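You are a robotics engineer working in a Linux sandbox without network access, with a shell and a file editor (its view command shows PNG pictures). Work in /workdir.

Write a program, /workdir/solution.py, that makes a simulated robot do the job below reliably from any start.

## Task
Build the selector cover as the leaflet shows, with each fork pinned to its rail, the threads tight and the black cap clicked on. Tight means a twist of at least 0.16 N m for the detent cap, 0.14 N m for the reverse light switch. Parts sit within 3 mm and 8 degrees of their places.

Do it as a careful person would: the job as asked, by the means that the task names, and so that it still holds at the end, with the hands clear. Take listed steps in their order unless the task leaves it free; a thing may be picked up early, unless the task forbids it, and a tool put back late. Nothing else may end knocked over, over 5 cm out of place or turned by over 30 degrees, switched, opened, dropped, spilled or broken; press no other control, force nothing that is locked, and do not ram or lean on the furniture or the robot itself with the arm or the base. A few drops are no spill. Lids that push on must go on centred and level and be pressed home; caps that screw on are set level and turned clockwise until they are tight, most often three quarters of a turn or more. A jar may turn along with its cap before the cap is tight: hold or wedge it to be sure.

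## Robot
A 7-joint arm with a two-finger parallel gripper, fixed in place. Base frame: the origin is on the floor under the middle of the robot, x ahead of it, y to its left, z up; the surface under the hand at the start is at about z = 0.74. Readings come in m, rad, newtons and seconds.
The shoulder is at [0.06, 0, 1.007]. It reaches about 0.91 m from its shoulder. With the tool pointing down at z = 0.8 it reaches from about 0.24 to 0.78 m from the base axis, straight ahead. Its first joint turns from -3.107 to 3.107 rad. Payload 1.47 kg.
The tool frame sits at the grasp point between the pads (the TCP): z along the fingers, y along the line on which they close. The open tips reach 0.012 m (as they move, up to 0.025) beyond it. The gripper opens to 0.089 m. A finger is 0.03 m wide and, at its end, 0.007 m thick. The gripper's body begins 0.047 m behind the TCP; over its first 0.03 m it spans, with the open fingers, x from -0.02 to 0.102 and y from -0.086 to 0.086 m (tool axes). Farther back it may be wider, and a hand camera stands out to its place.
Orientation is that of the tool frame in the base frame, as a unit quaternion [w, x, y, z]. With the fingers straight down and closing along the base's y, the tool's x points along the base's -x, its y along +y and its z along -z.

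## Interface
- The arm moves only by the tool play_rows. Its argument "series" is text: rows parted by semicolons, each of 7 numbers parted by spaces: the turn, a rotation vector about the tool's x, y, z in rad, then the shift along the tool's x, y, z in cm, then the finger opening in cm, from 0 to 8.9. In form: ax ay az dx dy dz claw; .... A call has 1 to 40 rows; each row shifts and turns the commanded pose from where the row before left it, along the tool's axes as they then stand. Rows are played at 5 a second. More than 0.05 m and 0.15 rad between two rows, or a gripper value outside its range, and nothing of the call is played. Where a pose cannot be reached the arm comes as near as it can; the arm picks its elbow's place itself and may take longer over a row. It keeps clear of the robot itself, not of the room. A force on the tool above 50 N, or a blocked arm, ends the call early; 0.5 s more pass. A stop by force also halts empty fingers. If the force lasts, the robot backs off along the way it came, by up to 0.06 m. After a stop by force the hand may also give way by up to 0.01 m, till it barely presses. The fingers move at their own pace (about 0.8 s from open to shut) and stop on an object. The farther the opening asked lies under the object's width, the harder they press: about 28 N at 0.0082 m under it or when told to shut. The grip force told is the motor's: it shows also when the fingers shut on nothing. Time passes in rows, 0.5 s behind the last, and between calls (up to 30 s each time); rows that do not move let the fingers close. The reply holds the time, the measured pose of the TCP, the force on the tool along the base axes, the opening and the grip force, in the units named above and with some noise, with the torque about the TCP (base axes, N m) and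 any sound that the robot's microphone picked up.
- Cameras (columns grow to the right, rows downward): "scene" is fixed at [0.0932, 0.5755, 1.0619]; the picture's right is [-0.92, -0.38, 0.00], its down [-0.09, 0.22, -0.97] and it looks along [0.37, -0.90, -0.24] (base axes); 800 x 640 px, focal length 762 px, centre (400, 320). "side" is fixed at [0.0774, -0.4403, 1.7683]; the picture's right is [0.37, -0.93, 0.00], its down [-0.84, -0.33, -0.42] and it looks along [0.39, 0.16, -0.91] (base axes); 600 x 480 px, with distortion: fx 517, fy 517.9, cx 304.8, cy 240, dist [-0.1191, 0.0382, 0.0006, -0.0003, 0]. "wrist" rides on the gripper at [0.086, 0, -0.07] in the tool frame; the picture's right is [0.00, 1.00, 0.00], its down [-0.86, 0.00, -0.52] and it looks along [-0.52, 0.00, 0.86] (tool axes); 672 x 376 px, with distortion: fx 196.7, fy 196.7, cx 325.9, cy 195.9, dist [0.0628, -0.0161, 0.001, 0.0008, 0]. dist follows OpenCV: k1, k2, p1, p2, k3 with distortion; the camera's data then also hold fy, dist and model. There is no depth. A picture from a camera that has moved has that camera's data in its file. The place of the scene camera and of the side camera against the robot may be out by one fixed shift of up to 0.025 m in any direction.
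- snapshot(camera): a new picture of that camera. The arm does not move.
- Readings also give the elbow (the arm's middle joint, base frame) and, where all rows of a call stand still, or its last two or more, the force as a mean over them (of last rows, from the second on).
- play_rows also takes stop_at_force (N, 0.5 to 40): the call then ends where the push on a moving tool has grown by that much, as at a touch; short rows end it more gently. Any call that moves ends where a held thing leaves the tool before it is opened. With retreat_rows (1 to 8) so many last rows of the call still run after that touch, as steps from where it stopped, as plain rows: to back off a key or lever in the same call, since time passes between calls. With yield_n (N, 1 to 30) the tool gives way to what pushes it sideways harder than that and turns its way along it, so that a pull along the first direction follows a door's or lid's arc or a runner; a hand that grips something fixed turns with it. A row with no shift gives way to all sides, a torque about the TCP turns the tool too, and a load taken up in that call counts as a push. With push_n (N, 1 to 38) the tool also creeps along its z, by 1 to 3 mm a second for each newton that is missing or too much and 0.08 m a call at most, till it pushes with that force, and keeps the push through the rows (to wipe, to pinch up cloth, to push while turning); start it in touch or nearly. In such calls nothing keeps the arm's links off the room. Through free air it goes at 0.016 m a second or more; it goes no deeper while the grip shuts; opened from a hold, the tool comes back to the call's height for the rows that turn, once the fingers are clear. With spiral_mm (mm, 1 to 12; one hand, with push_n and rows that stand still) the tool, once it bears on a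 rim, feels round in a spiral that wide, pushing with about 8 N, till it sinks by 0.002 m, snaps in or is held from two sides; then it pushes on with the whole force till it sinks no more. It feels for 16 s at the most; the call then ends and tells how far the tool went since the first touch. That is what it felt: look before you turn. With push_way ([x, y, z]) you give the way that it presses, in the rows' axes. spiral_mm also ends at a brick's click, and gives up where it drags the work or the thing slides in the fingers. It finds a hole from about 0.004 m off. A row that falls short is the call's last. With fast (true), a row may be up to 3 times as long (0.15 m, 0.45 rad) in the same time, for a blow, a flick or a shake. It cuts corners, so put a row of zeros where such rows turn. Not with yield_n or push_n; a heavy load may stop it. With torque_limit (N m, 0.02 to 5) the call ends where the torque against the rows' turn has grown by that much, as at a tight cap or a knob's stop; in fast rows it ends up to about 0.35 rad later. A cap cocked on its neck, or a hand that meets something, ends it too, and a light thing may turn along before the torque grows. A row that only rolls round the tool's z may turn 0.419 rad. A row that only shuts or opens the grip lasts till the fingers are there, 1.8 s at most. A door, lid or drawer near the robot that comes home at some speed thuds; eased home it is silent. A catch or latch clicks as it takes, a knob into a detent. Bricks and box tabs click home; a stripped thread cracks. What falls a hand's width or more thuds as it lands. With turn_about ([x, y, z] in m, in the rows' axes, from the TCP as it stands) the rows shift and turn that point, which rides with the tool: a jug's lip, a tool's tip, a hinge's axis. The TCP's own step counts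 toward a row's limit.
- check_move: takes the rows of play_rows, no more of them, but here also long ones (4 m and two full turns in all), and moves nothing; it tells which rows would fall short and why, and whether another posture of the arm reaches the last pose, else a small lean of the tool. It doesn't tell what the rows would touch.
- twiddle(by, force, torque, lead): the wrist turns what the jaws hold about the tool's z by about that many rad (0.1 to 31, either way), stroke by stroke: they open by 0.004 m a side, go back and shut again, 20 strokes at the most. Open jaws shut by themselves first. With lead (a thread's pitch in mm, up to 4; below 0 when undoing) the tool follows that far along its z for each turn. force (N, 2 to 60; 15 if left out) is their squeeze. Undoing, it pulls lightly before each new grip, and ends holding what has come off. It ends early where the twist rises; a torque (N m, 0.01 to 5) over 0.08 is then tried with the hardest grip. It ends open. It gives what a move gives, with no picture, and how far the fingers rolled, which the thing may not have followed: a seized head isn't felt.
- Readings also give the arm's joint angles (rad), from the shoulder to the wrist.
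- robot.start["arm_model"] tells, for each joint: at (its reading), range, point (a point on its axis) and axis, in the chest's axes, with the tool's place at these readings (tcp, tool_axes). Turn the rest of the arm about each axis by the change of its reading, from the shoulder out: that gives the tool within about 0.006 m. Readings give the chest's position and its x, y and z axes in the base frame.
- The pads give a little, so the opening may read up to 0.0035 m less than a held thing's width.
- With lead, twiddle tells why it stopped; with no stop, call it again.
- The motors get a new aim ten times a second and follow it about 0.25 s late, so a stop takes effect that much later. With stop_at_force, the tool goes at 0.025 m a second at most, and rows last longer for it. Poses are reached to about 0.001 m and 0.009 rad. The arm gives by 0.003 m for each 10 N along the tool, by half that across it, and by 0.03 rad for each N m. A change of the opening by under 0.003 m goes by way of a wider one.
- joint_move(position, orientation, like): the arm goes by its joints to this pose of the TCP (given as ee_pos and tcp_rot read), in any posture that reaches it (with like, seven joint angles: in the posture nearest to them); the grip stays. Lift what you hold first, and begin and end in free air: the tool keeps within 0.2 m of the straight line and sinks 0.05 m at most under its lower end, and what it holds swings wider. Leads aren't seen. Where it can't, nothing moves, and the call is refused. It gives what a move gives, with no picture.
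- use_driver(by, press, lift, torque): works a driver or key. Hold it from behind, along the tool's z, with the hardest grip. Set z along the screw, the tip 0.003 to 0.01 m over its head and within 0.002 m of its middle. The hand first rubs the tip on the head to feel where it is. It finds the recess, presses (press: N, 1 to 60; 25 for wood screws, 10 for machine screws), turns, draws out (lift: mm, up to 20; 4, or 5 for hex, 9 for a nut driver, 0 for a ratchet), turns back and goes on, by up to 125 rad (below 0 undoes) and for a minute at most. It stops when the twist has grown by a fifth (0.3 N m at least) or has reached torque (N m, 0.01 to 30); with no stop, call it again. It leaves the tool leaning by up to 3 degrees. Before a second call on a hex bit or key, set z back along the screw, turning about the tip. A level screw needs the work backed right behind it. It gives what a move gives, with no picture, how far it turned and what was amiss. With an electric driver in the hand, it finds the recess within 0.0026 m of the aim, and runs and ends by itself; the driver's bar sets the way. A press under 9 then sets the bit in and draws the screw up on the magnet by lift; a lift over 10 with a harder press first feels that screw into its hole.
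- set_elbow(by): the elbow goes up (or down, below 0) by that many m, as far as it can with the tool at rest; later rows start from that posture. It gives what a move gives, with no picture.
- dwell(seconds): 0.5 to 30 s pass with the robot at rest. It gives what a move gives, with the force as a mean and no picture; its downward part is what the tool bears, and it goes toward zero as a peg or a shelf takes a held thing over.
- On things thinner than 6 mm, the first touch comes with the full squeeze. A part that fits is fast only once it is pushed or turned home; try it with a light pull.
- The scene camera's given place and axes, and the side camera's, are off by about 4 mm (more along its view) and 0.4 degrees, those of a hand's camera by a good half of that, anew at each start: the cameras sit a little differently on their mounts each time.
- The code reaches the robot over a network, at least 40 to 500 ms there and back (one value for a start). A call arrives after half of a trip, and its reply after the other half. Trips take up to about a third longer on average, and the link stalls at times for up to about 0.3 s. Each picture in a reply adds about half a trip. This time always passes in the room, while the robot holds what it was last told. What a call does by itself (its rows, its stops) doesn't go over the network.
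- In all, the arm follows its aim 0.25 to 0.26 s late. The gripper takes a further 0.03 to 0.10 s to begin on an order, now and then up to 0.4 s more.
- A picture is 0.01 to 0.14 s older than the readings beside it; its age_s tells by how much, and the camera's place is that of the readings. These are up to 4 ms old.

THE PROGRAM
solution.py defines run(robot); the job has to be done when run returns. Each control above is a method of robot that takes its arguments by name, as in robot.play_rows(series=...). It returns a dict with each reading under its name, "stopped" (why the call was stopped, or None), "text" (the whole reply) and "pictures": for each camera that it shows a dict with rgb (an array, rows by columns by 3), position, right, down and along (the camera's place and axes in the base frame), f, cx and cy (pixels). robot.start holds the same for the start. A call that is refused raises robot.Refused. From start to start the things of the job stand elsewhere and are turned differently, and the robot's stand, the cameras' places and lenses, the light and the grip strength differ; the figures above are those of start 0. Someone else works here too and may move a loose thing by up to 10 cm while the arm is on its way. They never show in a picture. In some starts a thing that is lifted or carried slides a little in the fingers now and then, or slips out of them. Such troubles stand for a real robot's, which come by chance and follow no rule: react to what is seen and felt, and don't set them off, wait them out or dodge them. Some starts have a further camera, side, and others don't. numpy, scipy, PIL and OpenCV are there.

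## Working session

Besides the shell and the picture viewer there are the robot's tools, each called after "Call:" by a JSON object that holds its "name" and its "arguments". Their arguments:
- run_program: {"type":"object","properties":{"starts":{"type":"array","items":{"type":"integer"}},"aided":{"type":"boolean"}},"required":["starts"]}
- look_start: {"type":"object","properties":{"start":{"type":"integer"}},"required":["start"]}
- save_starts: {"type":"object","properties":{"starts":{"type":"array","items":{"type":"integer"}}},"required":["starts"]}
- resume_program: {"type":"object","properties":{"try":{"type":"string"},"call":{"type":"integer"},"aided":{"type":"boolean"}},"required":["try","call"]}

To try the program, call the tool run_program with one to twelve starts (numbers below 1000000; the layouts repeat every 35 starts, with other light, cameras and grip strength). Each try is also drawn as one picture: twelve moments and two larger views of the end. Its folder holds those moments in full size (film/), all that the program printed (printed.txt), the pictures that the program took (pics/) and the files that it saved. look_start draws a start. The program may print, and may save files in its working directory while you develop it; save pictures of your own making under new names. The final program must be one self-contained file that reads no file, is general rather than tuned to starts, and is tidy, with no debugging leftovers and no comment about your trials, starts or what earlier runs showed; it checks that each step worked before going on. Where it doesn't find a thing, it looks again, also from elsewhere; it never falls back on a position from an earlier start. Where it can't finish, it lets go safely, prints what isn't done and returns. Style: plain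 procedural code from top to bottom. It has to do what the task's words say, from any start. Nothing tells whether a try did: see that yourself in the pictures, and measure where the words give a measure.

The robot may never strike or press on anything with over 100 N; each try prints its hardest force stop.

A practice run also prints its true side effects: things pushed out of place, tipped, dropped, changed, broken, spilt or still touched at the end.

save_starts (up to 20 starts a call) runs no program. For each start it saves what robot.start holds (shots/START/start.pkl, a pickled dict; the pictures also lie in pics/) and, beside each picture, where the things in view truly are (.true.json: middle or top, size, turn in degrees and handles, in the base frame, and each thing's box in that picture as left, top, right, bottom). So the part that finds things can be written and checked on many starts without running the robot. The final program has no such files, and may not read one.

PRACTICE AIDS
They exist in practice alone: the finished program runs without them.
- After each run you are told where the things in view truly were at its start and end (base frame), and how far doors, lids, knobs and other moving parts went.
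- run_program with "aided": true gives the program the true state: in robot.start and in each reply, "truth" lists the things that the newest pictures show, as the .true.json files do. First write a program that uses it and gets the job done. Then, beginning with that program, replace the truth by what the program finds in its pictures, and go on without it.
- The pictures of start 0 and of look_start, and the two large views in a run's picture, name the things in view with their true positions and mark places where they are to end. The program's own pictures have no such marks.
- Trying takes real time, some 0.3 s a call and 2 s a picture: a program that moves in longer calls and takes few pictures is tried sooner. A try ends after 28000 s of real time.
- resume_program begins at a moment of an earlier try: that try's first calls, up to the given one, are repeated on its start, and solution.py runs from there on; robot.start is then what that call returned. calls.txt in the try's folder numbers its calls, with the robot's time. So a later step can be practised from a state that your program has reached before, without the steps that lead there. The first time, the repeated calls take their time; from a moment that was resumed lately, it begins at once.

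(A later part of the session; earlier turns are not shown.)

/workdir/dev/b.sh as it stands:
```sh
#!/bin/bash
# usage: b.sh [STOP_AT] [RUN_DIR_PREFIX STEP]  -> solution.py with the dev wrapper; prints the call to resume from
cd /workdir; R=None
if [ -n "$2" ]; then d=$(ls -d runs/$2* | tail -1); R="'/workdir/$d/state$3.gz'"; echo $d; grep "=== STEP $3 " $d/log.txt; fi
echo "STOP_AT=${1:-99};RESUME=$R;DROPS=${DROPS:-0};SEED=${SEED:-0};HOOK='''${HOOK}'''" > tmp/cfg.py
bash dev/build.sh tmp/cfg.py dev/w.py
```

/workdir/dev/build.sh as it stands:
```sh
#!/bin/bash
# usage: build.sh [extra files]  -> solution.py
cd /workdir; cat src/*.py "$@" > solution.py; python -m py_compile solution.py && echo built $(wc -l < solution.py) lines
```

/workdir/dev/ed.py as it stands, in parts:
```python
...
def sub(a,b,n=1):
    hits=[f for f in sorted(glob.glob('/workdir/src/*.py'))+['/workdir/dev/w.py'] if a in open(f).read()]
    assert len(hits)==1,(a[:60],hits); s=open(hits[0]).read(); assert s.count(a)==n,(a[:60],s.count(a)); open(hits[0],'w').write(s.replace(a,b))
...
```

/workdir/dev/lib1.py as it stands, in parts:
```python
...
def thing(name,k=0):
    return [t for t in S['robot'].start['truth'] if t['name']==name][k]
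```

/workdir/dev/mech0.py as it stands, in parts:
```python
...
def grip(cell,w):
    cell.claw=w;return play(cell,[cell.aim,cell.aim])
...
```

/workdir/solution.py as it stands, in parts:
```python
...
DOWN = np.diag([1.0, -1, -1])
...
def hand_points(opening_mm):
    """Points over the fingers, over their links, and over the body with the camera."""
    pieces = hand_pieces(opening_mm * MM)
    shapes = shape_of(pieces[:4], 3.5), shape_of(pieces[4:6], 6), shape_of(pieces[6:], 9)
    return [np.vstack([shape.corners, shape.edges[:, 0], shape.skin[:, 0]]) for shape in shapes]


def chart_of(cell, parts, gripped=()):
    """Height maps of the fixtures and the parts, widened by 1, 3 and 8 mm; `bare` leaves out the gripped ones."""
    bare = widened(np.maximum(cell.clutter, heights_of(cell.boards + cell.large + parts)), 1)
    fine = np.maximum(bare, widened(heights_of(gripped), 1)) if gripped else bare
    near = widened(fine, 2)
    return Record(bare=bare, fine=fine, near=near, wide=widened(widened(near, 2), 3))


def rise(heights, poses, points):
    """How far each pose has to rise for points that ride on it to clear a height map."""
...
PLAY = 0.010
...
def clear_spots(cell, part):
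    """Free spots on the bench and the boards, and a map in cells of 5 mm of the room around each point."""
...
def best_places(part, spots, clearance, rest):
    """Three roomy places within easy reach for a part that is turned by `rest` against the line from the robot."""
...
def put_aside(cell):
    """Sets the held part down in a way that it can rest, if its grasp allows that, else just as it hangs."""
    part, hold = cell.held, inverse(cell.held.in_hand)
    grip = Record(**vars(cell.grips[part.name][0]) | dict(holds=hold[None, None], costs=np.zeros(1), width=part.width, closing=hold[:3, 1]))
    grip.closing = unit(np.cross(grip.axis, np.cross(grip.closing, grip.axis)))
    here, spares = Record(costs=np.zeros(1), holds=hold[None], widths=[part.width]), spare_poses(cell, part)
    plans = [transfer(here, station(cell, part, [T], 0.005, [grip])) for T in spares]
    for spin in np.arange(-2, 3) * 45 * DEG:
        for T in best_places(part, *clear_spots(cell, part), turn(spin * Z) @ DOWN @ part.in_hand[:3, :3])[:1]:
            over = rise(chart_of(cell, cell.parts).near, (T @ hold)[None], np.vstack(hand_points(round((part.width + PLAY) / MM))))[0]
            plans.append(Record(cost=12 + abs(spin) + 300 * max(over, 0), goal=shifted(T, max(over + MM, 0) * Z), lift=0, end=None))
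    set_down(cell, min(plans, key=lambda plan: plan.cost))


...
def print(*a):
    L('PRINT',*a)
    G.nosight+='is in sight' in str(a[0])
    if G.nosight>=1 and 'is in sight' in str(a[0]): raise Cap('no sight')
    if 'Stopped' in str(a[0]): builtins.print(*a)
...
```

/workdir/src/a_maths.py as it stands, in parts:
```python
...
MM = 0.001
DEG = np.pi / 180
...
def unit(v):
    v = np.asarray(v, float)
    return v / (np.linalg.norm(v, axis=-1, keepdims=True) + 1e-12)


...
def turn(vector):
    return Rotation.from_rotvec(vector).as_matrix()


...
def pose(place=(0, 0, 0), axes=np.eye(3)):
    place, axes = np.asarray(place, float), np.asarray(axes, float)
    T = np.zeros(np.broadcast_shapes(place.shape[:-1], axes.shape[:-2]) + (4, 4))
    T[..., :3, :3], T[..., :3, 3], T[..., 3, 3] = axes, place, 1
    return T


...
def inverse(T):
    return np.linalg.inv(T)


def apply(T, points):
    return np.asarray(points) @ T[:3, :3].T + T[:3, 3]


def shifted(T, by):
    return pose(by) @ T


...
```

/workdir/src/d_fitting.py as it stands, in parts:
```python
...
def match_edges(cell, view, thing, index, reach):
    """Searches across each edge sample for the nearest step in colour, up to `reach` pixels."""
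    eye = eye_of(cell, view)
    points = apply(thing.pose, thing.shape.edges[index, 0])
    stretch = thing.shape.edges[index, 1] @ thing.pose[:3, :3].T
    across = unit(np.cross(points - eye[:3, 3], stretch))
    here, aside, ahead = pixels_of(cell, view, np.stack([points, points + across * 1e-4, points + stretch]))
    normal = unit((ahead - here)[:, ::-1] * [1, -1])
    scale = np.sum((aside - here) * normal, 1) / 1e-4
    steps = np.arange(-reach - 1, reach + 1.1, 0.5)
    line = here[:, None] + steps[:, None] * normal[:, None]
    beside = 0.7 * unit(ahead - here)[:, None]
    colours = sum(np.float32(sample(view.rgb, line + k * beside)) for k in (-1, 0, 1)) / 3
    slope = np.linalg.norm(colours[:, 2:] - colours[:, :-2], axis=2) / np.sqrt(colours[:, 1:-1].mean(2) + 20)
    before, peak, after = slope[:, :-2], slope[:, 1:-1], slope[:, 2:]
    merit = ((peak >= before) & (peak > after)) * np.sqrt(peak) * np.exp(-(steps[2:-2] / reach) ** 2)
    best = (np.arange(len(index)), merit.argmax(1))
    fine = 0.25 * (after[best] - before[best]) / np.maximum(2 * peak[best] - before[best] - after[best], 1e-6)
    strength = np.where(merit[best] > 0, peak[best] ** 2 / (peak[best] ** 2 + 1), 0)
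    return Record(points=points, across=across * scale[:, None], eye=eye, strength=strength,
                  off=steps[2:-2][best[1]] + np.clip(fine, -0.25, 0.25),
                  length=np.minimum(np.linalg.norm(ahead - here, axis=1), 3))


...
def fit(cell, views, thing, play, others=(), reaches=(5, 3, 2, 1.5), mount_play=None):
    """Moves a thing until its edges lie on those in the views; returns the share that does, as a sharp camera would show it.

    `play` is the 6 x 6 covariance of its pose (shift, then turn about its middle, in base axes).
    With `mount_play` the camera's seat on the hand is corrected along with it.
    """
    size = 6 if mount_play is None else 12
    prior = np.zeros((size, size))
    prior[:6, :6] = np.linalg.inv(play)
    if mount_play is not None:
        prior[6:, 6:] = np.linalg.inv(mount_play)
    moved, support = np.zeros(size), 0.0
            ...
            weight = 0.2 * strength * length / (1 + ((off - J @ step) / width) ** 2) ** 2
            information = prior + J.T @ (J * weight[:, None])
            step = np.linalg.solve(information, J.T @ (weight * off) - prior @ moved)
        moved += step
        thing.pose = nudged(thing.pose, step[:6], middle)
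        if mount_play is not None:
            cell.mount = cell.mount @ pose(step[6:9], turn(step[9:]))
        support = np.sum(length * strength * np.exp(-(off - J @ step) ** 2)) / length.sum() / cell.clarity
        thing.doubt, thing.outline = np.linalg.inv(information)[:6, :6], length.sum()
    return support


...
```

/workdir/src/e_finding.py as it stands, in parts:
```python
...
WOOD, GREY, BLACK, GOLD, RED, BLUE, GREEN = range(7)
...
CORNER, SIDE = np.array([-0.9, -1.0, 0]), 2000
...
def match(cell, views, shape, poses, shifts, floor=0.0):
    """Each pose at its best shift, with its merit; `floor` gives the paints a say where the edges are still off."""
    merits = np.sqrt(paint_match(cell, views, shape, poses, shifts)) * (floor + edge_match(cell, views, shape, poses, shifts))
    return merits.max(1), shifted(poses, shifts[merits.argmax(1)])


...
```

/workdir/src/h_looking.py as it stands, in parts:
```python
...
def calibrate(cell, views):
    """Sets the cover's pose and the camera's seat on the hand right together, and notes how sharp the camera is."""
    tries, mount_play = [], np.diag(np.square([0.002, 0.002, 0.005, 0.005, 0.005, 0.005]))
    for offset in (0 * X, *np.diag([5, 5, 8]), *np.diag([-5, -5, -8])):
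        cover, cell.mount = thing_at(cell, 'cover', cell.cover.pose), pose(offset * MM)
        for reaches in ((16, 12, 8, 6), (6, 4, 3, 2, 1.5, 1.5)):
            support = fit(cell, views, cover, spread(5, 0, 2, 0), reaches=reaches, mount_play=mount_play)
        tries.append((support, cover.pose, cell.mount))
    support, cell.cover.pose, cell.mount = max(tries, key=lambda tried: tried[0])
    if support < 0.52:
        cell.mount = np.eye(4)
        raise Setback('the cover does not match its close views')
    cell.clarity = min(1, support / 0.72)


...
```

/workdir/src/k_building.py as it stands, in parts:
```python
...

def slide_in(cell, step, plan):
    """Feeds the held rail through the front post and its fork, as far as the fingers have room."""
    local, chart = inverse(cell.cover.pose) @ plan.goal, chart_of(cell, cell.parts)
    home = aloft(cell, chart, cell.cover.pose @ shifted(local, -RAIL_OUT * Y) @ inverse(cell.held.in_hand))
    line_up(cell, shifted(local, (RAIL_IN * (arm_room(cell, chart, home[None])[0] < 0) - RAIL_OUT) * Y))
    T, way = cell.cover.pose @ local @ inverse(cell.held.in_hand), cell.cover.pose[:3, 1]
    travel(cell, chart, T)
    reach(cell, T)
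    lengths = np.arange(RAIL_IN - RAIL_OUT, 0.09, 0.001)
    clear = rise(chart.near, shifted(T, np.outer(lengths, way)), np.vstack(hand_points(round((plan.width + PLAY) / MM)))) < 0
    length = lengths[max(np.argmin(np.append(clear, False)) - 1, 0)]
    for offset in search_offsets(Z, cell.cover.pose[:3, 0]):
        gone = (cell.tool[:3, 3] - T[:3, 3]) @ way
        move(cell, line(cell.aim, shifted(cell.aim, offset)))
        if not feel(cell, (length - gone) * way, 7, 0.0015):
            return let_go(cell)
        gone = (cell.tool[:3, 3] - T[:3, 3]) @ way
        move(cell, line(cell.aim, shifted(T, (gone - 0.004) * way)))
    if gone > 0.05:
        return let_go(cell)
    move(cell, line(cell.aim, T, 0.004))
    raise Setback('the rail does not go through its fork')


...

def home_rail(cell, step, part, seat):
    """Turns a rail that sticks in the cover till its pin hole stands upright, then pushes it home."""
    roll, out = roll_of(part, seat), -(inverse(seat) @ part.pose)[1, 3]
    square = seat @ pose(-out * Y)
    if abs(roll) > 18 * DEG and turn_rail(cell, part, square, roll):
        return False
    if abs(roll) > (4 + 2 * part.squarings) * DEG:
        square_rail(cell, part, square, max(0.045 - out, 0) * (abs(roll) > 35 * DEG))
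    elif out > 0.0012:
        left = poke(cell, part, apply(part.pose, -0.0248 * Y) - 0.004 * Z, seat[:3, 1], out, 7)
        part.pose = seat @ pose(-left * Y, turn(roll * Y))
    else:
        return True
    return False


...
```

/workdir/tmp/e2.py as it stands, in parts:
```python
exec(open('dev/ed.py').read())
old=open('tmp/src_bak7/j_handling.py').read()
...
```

```bash
cd /workdir && python - <<'E'
exec(open('dev/ed.py').read())
sub('''    for spin in np.arange(-2, 3) * 45 * DEG:
        for T in best_places(part, *clear_spots(cell, part), turn(spin * Z) @ DOWN @ part.in_hand[:3, :3])[:1]:
            over = rise(chart_of(cell, cell.parts).near, (T @ hold)[None], np.vstack(hand_points(round((part.width + PLAY) / MM))))[0]
''','''    (spots, clearance), chart = clear_spots(cell, part), chart_of(cell, cell.parts)
    for spin in np.arange(-2, 3) * 45 * DEG:
        for T in best_places(part, spots, clearance, turn(spin * Z) @ DOWN @ part.in_hand[:3, :3])[:1]:
            over = rise(chart.near, (T @ hold)[None], np.vstack(hand_points(round((part.width + PLAY) / MM))))[0]
''')
E
bash dev/build.sh; sed -n 27,200p src/a_maths.py; sed -n 1,69p src/b_solids.py; sed -n 98,120p src/b_solids.py; sed -n 21,92p src/c_shapes.py; python - <<'E'
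import ast,re
s=open('/workdir/solution.py').read();t=ast.parse(s)
names=[n.name for n in t.body if isinstance(n,(ast.FunctionDef,ast.ClassDef))]
for n in t.body:
    if isinstance(n,ast.Assign):
        names+=[x.id for x in ast.walk(n.targets[0]) if isinstance(x,ast.Name)]
print('unused',[n for n in names if len(re.findall(r'\b%s\b'%n,s))<2])
print('dups',[n for n in set(names) if names.count(n)>1])
for f in t.body:
    if isinstance(f,ast.FunctionDef):
        used={x.id for x in ast.walk(f) if isinstance(x,ast.Name) and isinstance(x.ctx,ast.Load)}
        st={x.id for x in ast.walk(f) if isinstance(x,ast.Name) and isinstance(x.ctx,ast.Store)}
        ar={a.arg for a in f.args.args}
        if (st|ar)-used-{'_'}: print(f.name,(st|ar)-used-{'_'})
        sh=(st|ar)&set(names)
        if sh: print('  shadows',f.name,sh)
L=[len(l) for l in s.splitlines()];print(max(L),sum(l>140 for l in L),sum(l>130 for l in L),sum(l>120 for l in L))
E
```

```text
built 2235 lines
# ---------------------------------------------------------------- poses

def unit(v):
    v = np.asarray(v, float)
    return v / (np.linalg.norm(v, axis=-1, keepdims=True) + 1e-12)


def wrap(angle):
    return (angle + np.pi) % (2 * np.pi) - np.pi


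def turn(vector):
    return Rotation.from_rotvec(vector).as_matrix()


def turn_of(matrix):
    return Rotation.from_matrix(matrix).as_rotvec()


def pose(place=(0, 0, 0), axes=np.eye(3)):
    place, axes = np.asarray(place, float), np.asarray(axes, float)
    T = np.zeros(np.broadcast_shapes(place.shape[:-1], axes.shape[:-2]) + (4, 4))
    T[..., :3, :3], T[..., :3, 3], T[..., 3, 3] = axes, place, 1
    return T


def axes_from(z, x):
    z = unit(z)
    x = unit(x - z * np.sum(z * x, -1, keepdims=True))
    return np.stack(np.broadcast_arrays(x, np.cross(z, x), z), -1)


def inverse(T):
    return np.linalg.inv(T)


def apply(T, points):
    return np.asarray(points) @ T[:3, :3].T + T[:3, 3]


def shifted(T, by):
    return pose(by) @ T


def turned(T, vector, about):
    R = turn(vector)
    return pose(about - R @ about, R) @ T


def heading(angle):
    return np.stack([np.cos(angle), np.sin(angle), np.zeros_like(angle)], -1)


def bearing(v):
    return np.arctan2(v[..., 1], v[..., 0])


def gap_between(A, B):
    return np.linalg.norm(A[:3, 3] - B[:3, 3]), np.linalg.norm(turn_of(A[:3, :3].T @ B[:3, :3]))


# ---------------------------------------------------------------- solids

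def circle(radius, sides=24):
    return radius * 2 / (1 + np.cos(np.pi / sides)) * heading(np.arange(sides) * 2 * np.pi / sides)[:, :2]


def solid(corners, paint):
    return Record(corners=np.asarray(corners, float) * MM, paint=paint, hole=False)


def prism(outline, low, high, paint):
    return solid([(x, y, z) for x, y in outline for z in (low, high)], paint)


def box(xs, ys, zs, paint):
    return prism([(x, y) for x in xs for y in ys], *zs, paint)


def lathe(profile, paint, at=(0, 0), along=2):
    """A round piece along the x, y or z axis (0, 1, 2), from pairs of radius and height."""
    return solid([np.insert(p + at, along, height) for radius, height in profile for p in circle(radius)], paint)


def rod(radius, ends, paint, at=(0, 0), along=2):
    return lathe([(radius, end) for end in ends], paint, at, along)


def hexagon(radius, ends, paint, at=(0, 0), phase=0):
    return prism(radius * heading(np.arange(phase, 360, 60) * DEG)[:, :2] + at, *ends, paint)


def bore(radius, ends, at=(0, 0), along=2):
    """A hole: it shows as its rims only."""
    piece = rod(radius, ends, 'hole', at, along)
    piece.hole = True
    return piece


def depth_in(shape, points):
    """How far each point lies inside each solid of a shape (below 0: outside)."""
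    return -np.maximum.reduceat(points @ shape.planes[:, :3].T + shape.planes[:, 3], shape.firsts, axis=-1)


def edges_of(hull, spacing):
    """Samples along a hull's edges: place, stretch, and the normals of the two faces."""
    rows = []
    for face, (triangle, others) in enumerate(zip(hull.simplices, hull.neighbors)):
        for k, other in enumerate(others):
            n1, n2 = hull.equations[[face, other], :3]
            if other > face and n1 @ n2 < 0.9999:
                a, b = hull.points[np.delete(triangle, k)]
                count = max(1, round(np.linalg.norm(b - a) / spacing))
                rows += [(a + (b - a) * (i + 0.5) / count, (b - a) / count, n1, n2) for i in range(count)]
    return np.array(rows)


def skin_of(hull, spacing):
    """Samples over a hull's faces: place and normal."""
    a, b, c = hull.points[hull.simplices].transpose(1, 0, 2)
    areas = np.cumsum(np.linalg.norm(np.cross(b - a, c - a), axis=1) / 2)
    count = int(areas[-1] / spacing ** 2) + 4
    face = np.searchsorted(areas, (np.arange(count) + 0.5) / count * areas[-1])
    u, v = (np.outer([0.7548777, 0.5698403], np.arange(count) + 1) % 1)[..., None]
    u, v = np.where(u + v > 1, (1 - u, 1 - v), (u, v))
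    return np.stack([a[face] + u * (b - a)[face] + v * (c - a)[face], hull.equations[face, :3]], 1)


    shape.edges, shape.skin, shape.paints = np.vstack(edges), np.vstack(skins), np.array(paints)
    shape.smooth = np.sum(shape.edges[:, 2] * shape.edges[:, 3], 1) > 0.95
    shape.middle = (shape.corners.min(0) + shape.corners.max(0)) / 2
    shape.radius = np.linalg.norm(shape.corners - shape.middle, axis=1).max()
    return shape


def hidden_by(shape, points, eye):
    """Which points the shape hides from the eye (all in the shape's frame)."""
    above = np.float32(points) @ shape.planes[:, :3].T + (shape.planes[:, 3] + np.float32(0.2 * MM))
    rate = np.float32(unit(eye - points)) @ shape.planes[:, :3].T + np.float32(1e-9)
    crossing = -above / rate
    enter = np.maximum.reduceat(np.where(rate < 0, crossing, 0), shape.firsts, axis=1)
    leave = np.minimum.reduceat(np.where(rate > 0, crossing, 1), shape.firsts, axis=1)
    return (np.maximum(enter, 0) < leave).any(1)
# ---------------------------------------------------------------- the parts

def cover_pieces():
    """Origin under the middle of the base; the rails run along y and go in from -y."""
    half = [(52, -67.7), (103.8, -58.7), (109.7, -51.5), (109.7, 6), (106, 14), (55.8, 67.8)]
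    pieces = [box((-115, 115), (-75, 75), (0, 11.3), 'blue'),
              prism([(s * x, y) for x, y in half for s in (-1, 1)], 11.3, 18.3, 'grey'),
              rod(12.7, (18.3, 29.8), 'grey', (-90, -38)), bore(7.3, (17, 29.8), (-90, -38)),
              rod(10, (18.3, 25.7), 'grey', (90, -38)), rod(4.7, (25.7, 35), 'grey', (90, -38))]
    for s in (-1, 1):
        x = 34 * s
        pieces += [box((x - 15.3, x + 15.3), (-33.3, 11.3), (18.3, 27.3), 'blue'),
                   box((27.8 * s, 47.7 * s), (-61.8, -44.2), (18.3, 53.7), 'grey'),
                   box((20.3 * s, 27.8 * s), (-58.5, -47.5), (18.3, 34.5), 'grey'),
                   box((x - 15, x + 15), (36, 64.2), (18.3, 53.8), 'grey'),
                   rod(10, (53.8, 62), 'grey', (x, 50)), bore(7, (50, 62), (x, 50)),
                   bore(6.2, (-61.8, -44.2), (x, 40), 1), bore(6.2, (36, 64.2), (x, 40), 1),
                   hexagon(5.2, (18.3, 21.6), 'grey', (91.7 * s, 2.1), 30)]
        for t in (-1, 1):
            pieces += [box((x + 12.85 * t, x + 15.3 * t), (-33.3, 11.3), (27.3, 31), 'blue'),
                       box((x - 12.85, x + 12.85), (-11 + 19.85 * t, -11 + 22.3 * t), (27.3, 31), 'blue'),
                       box((20.3 * s, 27.8 * s), (-53 + 5.5 * t, -53 + 8.8 * t), (18.3, 53.7), 'grey')]
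    return pieces


def fork_pieces(radius, paint):
    """Origin under the middle of the hub; the prongs stand at its +y end."""
    centre, radii = 26 + radius, (radius - 5.8, radius - 0.2)
    arc = np.linspace(np.pi, 2 * np.pi, 13)
    bow = [solid([(r * np.cos(a), y, centre + r * np.sin(a)) for r in radii for a in ends for y in (12.2, 17.8)], paint)
           for ends in zip(arc, arc[1:])]
    tips = [box(s * np.array(radii), (12.2, 17.8), (centre, centre + 8.8), paint) for s in (-1, 1)]
    return [box((-12, 12), (-19, 19), (0, 24), paint), box((-7.5, 7.5), (12.2, 17.8), (24, 28), paint),
            bore(6.1, (-19, 19), (0, 12), 1), bore(2.4, (0, 24), (0, -10)), *bow, *tips]


def rail_pieces():
    """Origin on the axis where the head ends; the shaft runs along +y, the pin hole along z."""
    return [rod(6, (0, 108.5), 'steel', along=1), rod(5, (108.5, 115.5), 'steel', along=1),
            lathe([(6, 115.5), (6, 127), (3.2, 130)], 'steel', along=1), bore(2.5, (-5.7, 5.7), (0, 41)),
            box((-9.8, 9.8), (-7.8, 0), (-8.7, 8.7), 'black'), box((-6, 6), (-17, -7.8), (-8.7, 8.7), 'black'),
            box((-9.8, 9.8), (-24.8, -17), (-8.7, 8.7), 'black')]


def round_pieces():
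    """The turned parts by name; each stands on its origin, with its axis along z."""
    return {
        'pin': [lathe([(0.8, 0), (2.3, 4.4), (2.3, 23.5)], 'steel'), rod(6.3, (23.5, 35), 'red')],
        'plunger': [lathe([(1.1, 0), (5.9, 4.9), (5.9, 28)], 'steel'), rod(2.9, (28, 38), 'steel')],
        'spring': [rod(5.2, (0.5, 15.5), 'navy')],
        'cap': [rod(14.3, (0, 18.5), 'gold'), rod(13.9, (18.5, 38), 'gold'), bore(11.3, (0, 18))],
        'breather': [lathe([(9.7, 0), (9.7, 12.9), (8.5, 14.1)], 'black'), bore(5.7, (0, 10))],
        'interlock': [lathe([(5, 9.8), (7, 11), (7, 43), (5, 44.2)], 'gold'),
                      lathe([(3, 0), (5, 2), (5, 9.8)], 'gold'), lathe([(5, 44.2), (5, 52), (3, 54)], 'gold')],
        'switch': [rod(5.5, (0, 10.3), 'steel'), hexagon(13.8, (10.3, 22), 'steel'), rod(9.8, (22, 32.7), 'green'),
                   box((-4.5, -3.5), (-3, 3), (32.7, 40), 'gold'), box((3.5, 4.5), (-3, 3), (32.7, 40), 'gold')]}


def block(middle, half, heights):
    return box(*[(m - h, m + h) for m, h in zip(middle, half)], heights, 'grey')


def socket(middle, outer, inner, top):
    wall = (outer - inner) / 2
    return [block(middle + s * (inner + wall) * way, half, (10, top))
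            for s in (-1, 1) for way, half in ((X[:2], (wall, outer)), (Y[:2], (inner, wall)))]


def cradle(middle, way, top):
    return [block(middle + s * 8.2 * way[:2], 2.7 - 0.7 * way[:2], (10, top)) for s in (-1, 1)]


unused []
dups []
  shadows sample {'grid'}
  shadows match_edges {'reach', 'line'}
  shadows fit {'reach', 'play'}
  shadows likely_spots {'match'}
  shadows find_fixture {'match'}
  shadows weigh {'play'}
  shadows best_twin {'play'}
  shadows stood_up {'sink'}
  shadows spaced {'twist'}
  shadows note {'line'}
  shadows grip_of {'holds'}
  shadows pose_costs {'play'}
  shadows turn_costs {'holds'}
  shadows station {'holds'}
  shadows next_move {'move'}
  shadows way_out {'move', 'play'}
  shadows take {'play'}
slide_in {'step'}
home_rail {'step'}
  shadows stroke_of {'run', 'holds'}
  shadows twist {'sink'}
  shadows screw_down {'sink'}
  shadows inspect {'play'}
149 6 29 101
```

```bash
cd /workdir && cat > dev/ren.py <<'E'
import ast,glob
R={'sample':{'grid':'rows'},'match_edges':{'reach':'span','line':'track'},'fit':{'reach':'span','play':'doubt'},'likely_spots':{'match':'score'},
'find_fixture':{'match':'score'},'weigh':{'play':'doubt'},'best_twin':{'play':'doubt'},'inspect':{'play':'doubt'},'stood_up':{'sink':'gap'},
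'spaced':{'twist':'angle'},'note':{'line':'row'},'pose_costs':{'play':'margin'},'way_out':{'play':'margin','move':'plan','moves':'plans'},'take':{'play':'margin'},
'next_move':{'move':'plan','moves':'plans'},'stroke_of':{'run':'stretch'},'twist':{'sink':'drop'},'screw_down':{'sink':'drop'}}
for f in sorted(glob.glob('/workdir/src/*.py')):
    s=open(f).read();t=ast.parse(s);L=s.split('\n');E=[]
    for fn in t.body:
        if isinstance(fn,ast.FunctionDef) and fn.name in R:
            names={n.id for n in ast.walk(fn) if isinstance(n,ast.Name)}|{a.arg for a in fn.args.args}
            for a,b in R[fn.name].items(): assert b not in names,(fn.name,b)
            for n in ast.walk(fn):
                old=n.id if isinstance(n,ast.Name) else n.arg if isinstance(n,ast.arg) else None
                if old in R[fn.name]: E.append((n.lineno-1,n.col_offset,old,R[fn.name][old]))
    for l,c,a,b in sorted(E,reverse=True):
        assert L[l][c:c+len(a)]==a;L[l]=L[l][:c]+b+L[l][c+len(a):]
    open(f,'w').write('\n'.join(L))
E
python dev/ren.py && sed -i 's/\bholds(cell/gripping(cell/g' src/*.py dev/w.py dev/sim.py && python - <<'E'
exec(open('dev/ed.py').read())
sub("up to `reach` pixels","up to `span` pixels")
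sub("    `play` is the 6 x 6","    `doubt` is the 6 x 6")
sub("thing.doubt, thing.outline = np.linalg.inv(information)[:6, :6], length.sum()","thing.outline = length.sum()")
E
sed -i 's/mount_play/mount_doubt/g' src/*.py dev/*.py; grep -n "\.doubt" src/*.py dev/sim.py dev/w.py; grep -n "play=\|twist=\|reach=\|sink=" src/*.py | cut -c1-170; bash dev/build.sh; awk 'length>138 {print FILENAME": "FNR": "$0}' src/*.py; cat dev/sims.sh
```

```text
src/e_finding.py:137:    return Record(name=name, shape=cell.shapes[name], pose=T, placed=False, merit=0, misses=0, twist=0, squarings=0)
src/i_planning.py:38:    return Record(holds=holds, costs=costs, width=width, play=PLAY, axis=axis, turns=turns, closing=closing)
src/i_planning.py:103:    return Record(cost=start.costs[k] + end.costs[k], hold=hold, width=start.widths[k], play=PLAY, end=end,
src/i_planning.py:203:            start = station(cell, part, way_off(cell, part), grips=[Record(**vars(grip) | dict(play=margin)) for grip in grips])
src/i_planning.py:206:                return Record(**vars(min(plans, key=lambda plan: plan.cost)) | dict(play=margin))
src/k_building.py:237:            *[step_of('cap', (x, 50, 54), 30, leeway=0.004, thread=0.005, twist=0.16, finish=screw_down) for x in sides],
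src/k_building.py:238:            step_of('switch', (-90, -38, 20), 6, leeway=0.0025, thread=0.004, twist=0.14, finish=screw_down),
built 2235 lines
src/e_finding.py: 112:     tops = {tone: shape.skin[(shape.skin[:, 1, 2] > 0.3) & (shape.paints == paint), 0] for tone, paint in ((GREY, 'grey'), (BLUE, 'blue'))}
src/e_finding.py: 218:         return [turned(thing.pose, pitch * DEG * hinge, head) @ pose(0 * Y, turn(roll * Y)) for pitch in (0, 4, 8) for roll in (0, np.pi / 2)][1:]
src/e_finding.py: 303:             merits, poses = match(cell, patch.views, shape, pose(middle - axes @ spot - corners[:, 2].min() * Z, axes), patch.places - middle)
src/e_finding.py: 436:     clutter = cv2.resize(np.uint16(np.where((abs(along) > 0.69) | (depth > 0.67), 500, 70 * bulky)), (SIDE, SIDE), interpolation=cv2.INTER_NEAREST)
src/f_arm.py: 46:     """Elbow-up joint angles for tool poses, the joints' places, and each joint's room to its limits, a straight arm or a flipped wrist."""
src/h_looking.py: 176:         leads = [lead for lead in cell.leads if lead.shows[paint] > 2 and all(np.linalg.norm(lead.point - point) > 0.04 for point in followed)]
src/i_planning.py: 224:         free = np.cumprod(rise(bare.fine, shifted(part.pose, path), core) < 0.001) * (apply(inverse(cell.bench), middle + path)[:, 1] > 0.06)
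src/j_handling.py: 176:     grip = Record(**vars(cell.grips[part.name][0]) | dict(holds=hold[None, None], costs=np.zeros(1), width=part.width, closing=hold[:3, 1]))
src/j_handling.py: 222:     axes = np.array([cell.cover.pose[:3, :3] @ turn(spin * DEG * Z) @ turn(tilt * DEG * Y) @ DOWN for spin in spins for tilt in (0, -8, 8, -16, 16)])
#!/bin/bash
# sims.sh "options" layouts... : two processes
o=$1;shift;cd /workdir;a=();b=();i=0
for s in "$@"; do if ((i++%2)); then a+=($s); else b+=($s); fi; done
OMP_NUM_THREADS=1 python dev/sim.py $o ${a[@]} > tmp/o1 2>&1 & OMP_NUM_THREADS=1 python dev/sim.py $o ${b[@]} > tmp/o2 2>&1; wait; cat tmp/o2 tmp/o1
```

```bash
cd /workdir && python - <<'E'
exec(open('dev/ed.py').read())
sub("""    tops = {tone: shape.skin[(shape.skin[:, 1, 2] > 0.3) & (shape.paints == paint), 0] for tone, paint in ((GREY, 'grey'), (BLUE, 'blue'))}
""","""    upward = shape.skin[:, 1, 2] > 0.3
    tops = {tone: shape.skin[upward & (shape.paints == paint), 0] for tone, paint in ((GREY, 'grey'), (BLUE, 'blue'))}
""")
sub("""@ pose(0 * Y, turn(roll * Y)) for pitch in (0, 4, 8) for roll""","""@ pose(0 * Y, turn(roll * Y))
                for pitch in (0, 4, 8) for roll""")
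sub("""            merits, poses = match(cell, patch.views, shape, pose(middle - axes @ spot - corners[:, 2].min() * Z, axes), patch.places - middle)
""","""            resting = pose(middle - axes @ spot - corners[:, 2].min() * Z, axes)
            merits, poses = match(cell, patch.views, shape, resting, patch.places - middle)
""")
sub("""    clutter = cv2.resize(np.uint16(np.where((abs(along) > 0.69) | (depth > 0.67), 500, 70 * bulky)), (SIDE, SIDE), interpolation=cv2.INTER_NEAREST)
""","""    walls = (abs(along) > 0.69) | (depth > 0.67)
    clutter = cv2.resize(np.uint16(np.where(walls, 500, 70 * bulky)), (SIDE, SIDE), interpolation=cv2.INTER_NEAREST)
""")
sub("""Elbow-up joint angles for tool poses, the joints' places, and each joint's room to its limits, a straight arm or a flipped wrist.""",
"""Elbow-up joint angles for tool poses, the joints' places, and each joint's room to the limits of such a posture.""")
sub("""if lead.shows[paint] > 2 and all(np""","""if lead.shows[paint] > 2
                 and all(np""")
sub("""        free = np.cumprod(rise(bare.fine, shifted(part.pose, path), core) < 0.001) * (apply(inverse(cell.bench), middle + path)[:, 1] > 0.06)
""","""        on_bench = apply(inverse(cell.bench), middle + path)[:, 1] > 0.06
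        free = np.cumprod(rise(bare.fine, shifted(part.pose, path), core) < 0.001) * on_bench
""")
sub("""    grip = Record(**vars(cell.grips[part.name][0]) | dict(holds=hold[None, None], costs=np.zeros(1), width=part.width, closing=hold[:3, 1]))
    grip.closing = unit(np.cross(grip.axis, np.cross(grip.closing, grip.axis)))
""","""    grip = Record(**vars(cell.grips[part.name][0]) | dict(holds=hold[None, None], costs=np.zeros(1), width=part.width))
    grip.closing = unit(np.cross(grip.axis, np.cross(hold[:3, 1], grip.axis)))
""")
sub("""@ turn(tilt * DEG * Y) @ DOWN for spin in spins for tilt""","""@ turn(tilt * DEG * Y) @ DOWN
                     for spin in spins for tilt""")
sub("def slide_in(cell, step, plan):","def slide_in(cell, _step, plan):")
sub("def home_rail(cell, step, part, seat):","def home_rail(cell, _step, part, seat):")
E
bash dev/build.sh; timeout 500 bash dev/sims.sh "-s 1 -p 0.1 -m 2" 14 23 | cut -c1-200 | tail -30
```

```text
built 2242 lines
14 ok calls 656 t 70 {'survey': 26, 'pick_up': 25, 'dislodge': 1} 
     OOR [ 1.28  0.4   0.79 -0.06 -0.47  3.03] [ 1.28  0.15 -0.16  2.49 -2.21 -0.04 -0.96] ['pick_up', 'take', 'reach'] x2 
     big fork: the hand met something on its way down x2 
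     SLIP big fork(t90 r0.41) x1 
     big fork: the big fork slipped out of the fingers x2 
     SLIP big fork(t0 r0.43) x1 
     NOROUTE [ 0.75  0.48  0.82  0.   -0.   -0.16] [ 0.59  0.53  0.82 -0.19 -1.03 -0.18] ['pick_up', 'take'] x1 
     breather: there is no clear way for the arm x1
23 ok calls 638 t 45 {'survey': 30, 'pick_up': 22, 'dislodge': 3} 
     SLIP big fork(t72 r0.62) x1 
     big fork: the big fork slipped out of the fingers x1 
     SLIP spring(t90 r0.51) x1 
     spring: the spring slipped out of the fingers x1 
     SLIP cap(t91 r0.36) x1 
     cap: the cap slipped out of the fingers x1
```

```bash
cd /workdir && bash dev/build.sh && cp solution.py tmp/final_041.py && cp -r src tmp/src_bak9 && grep -c "log.txt\|pickle\|open(" solution.py
```

```text
built 2242 lines
0
```

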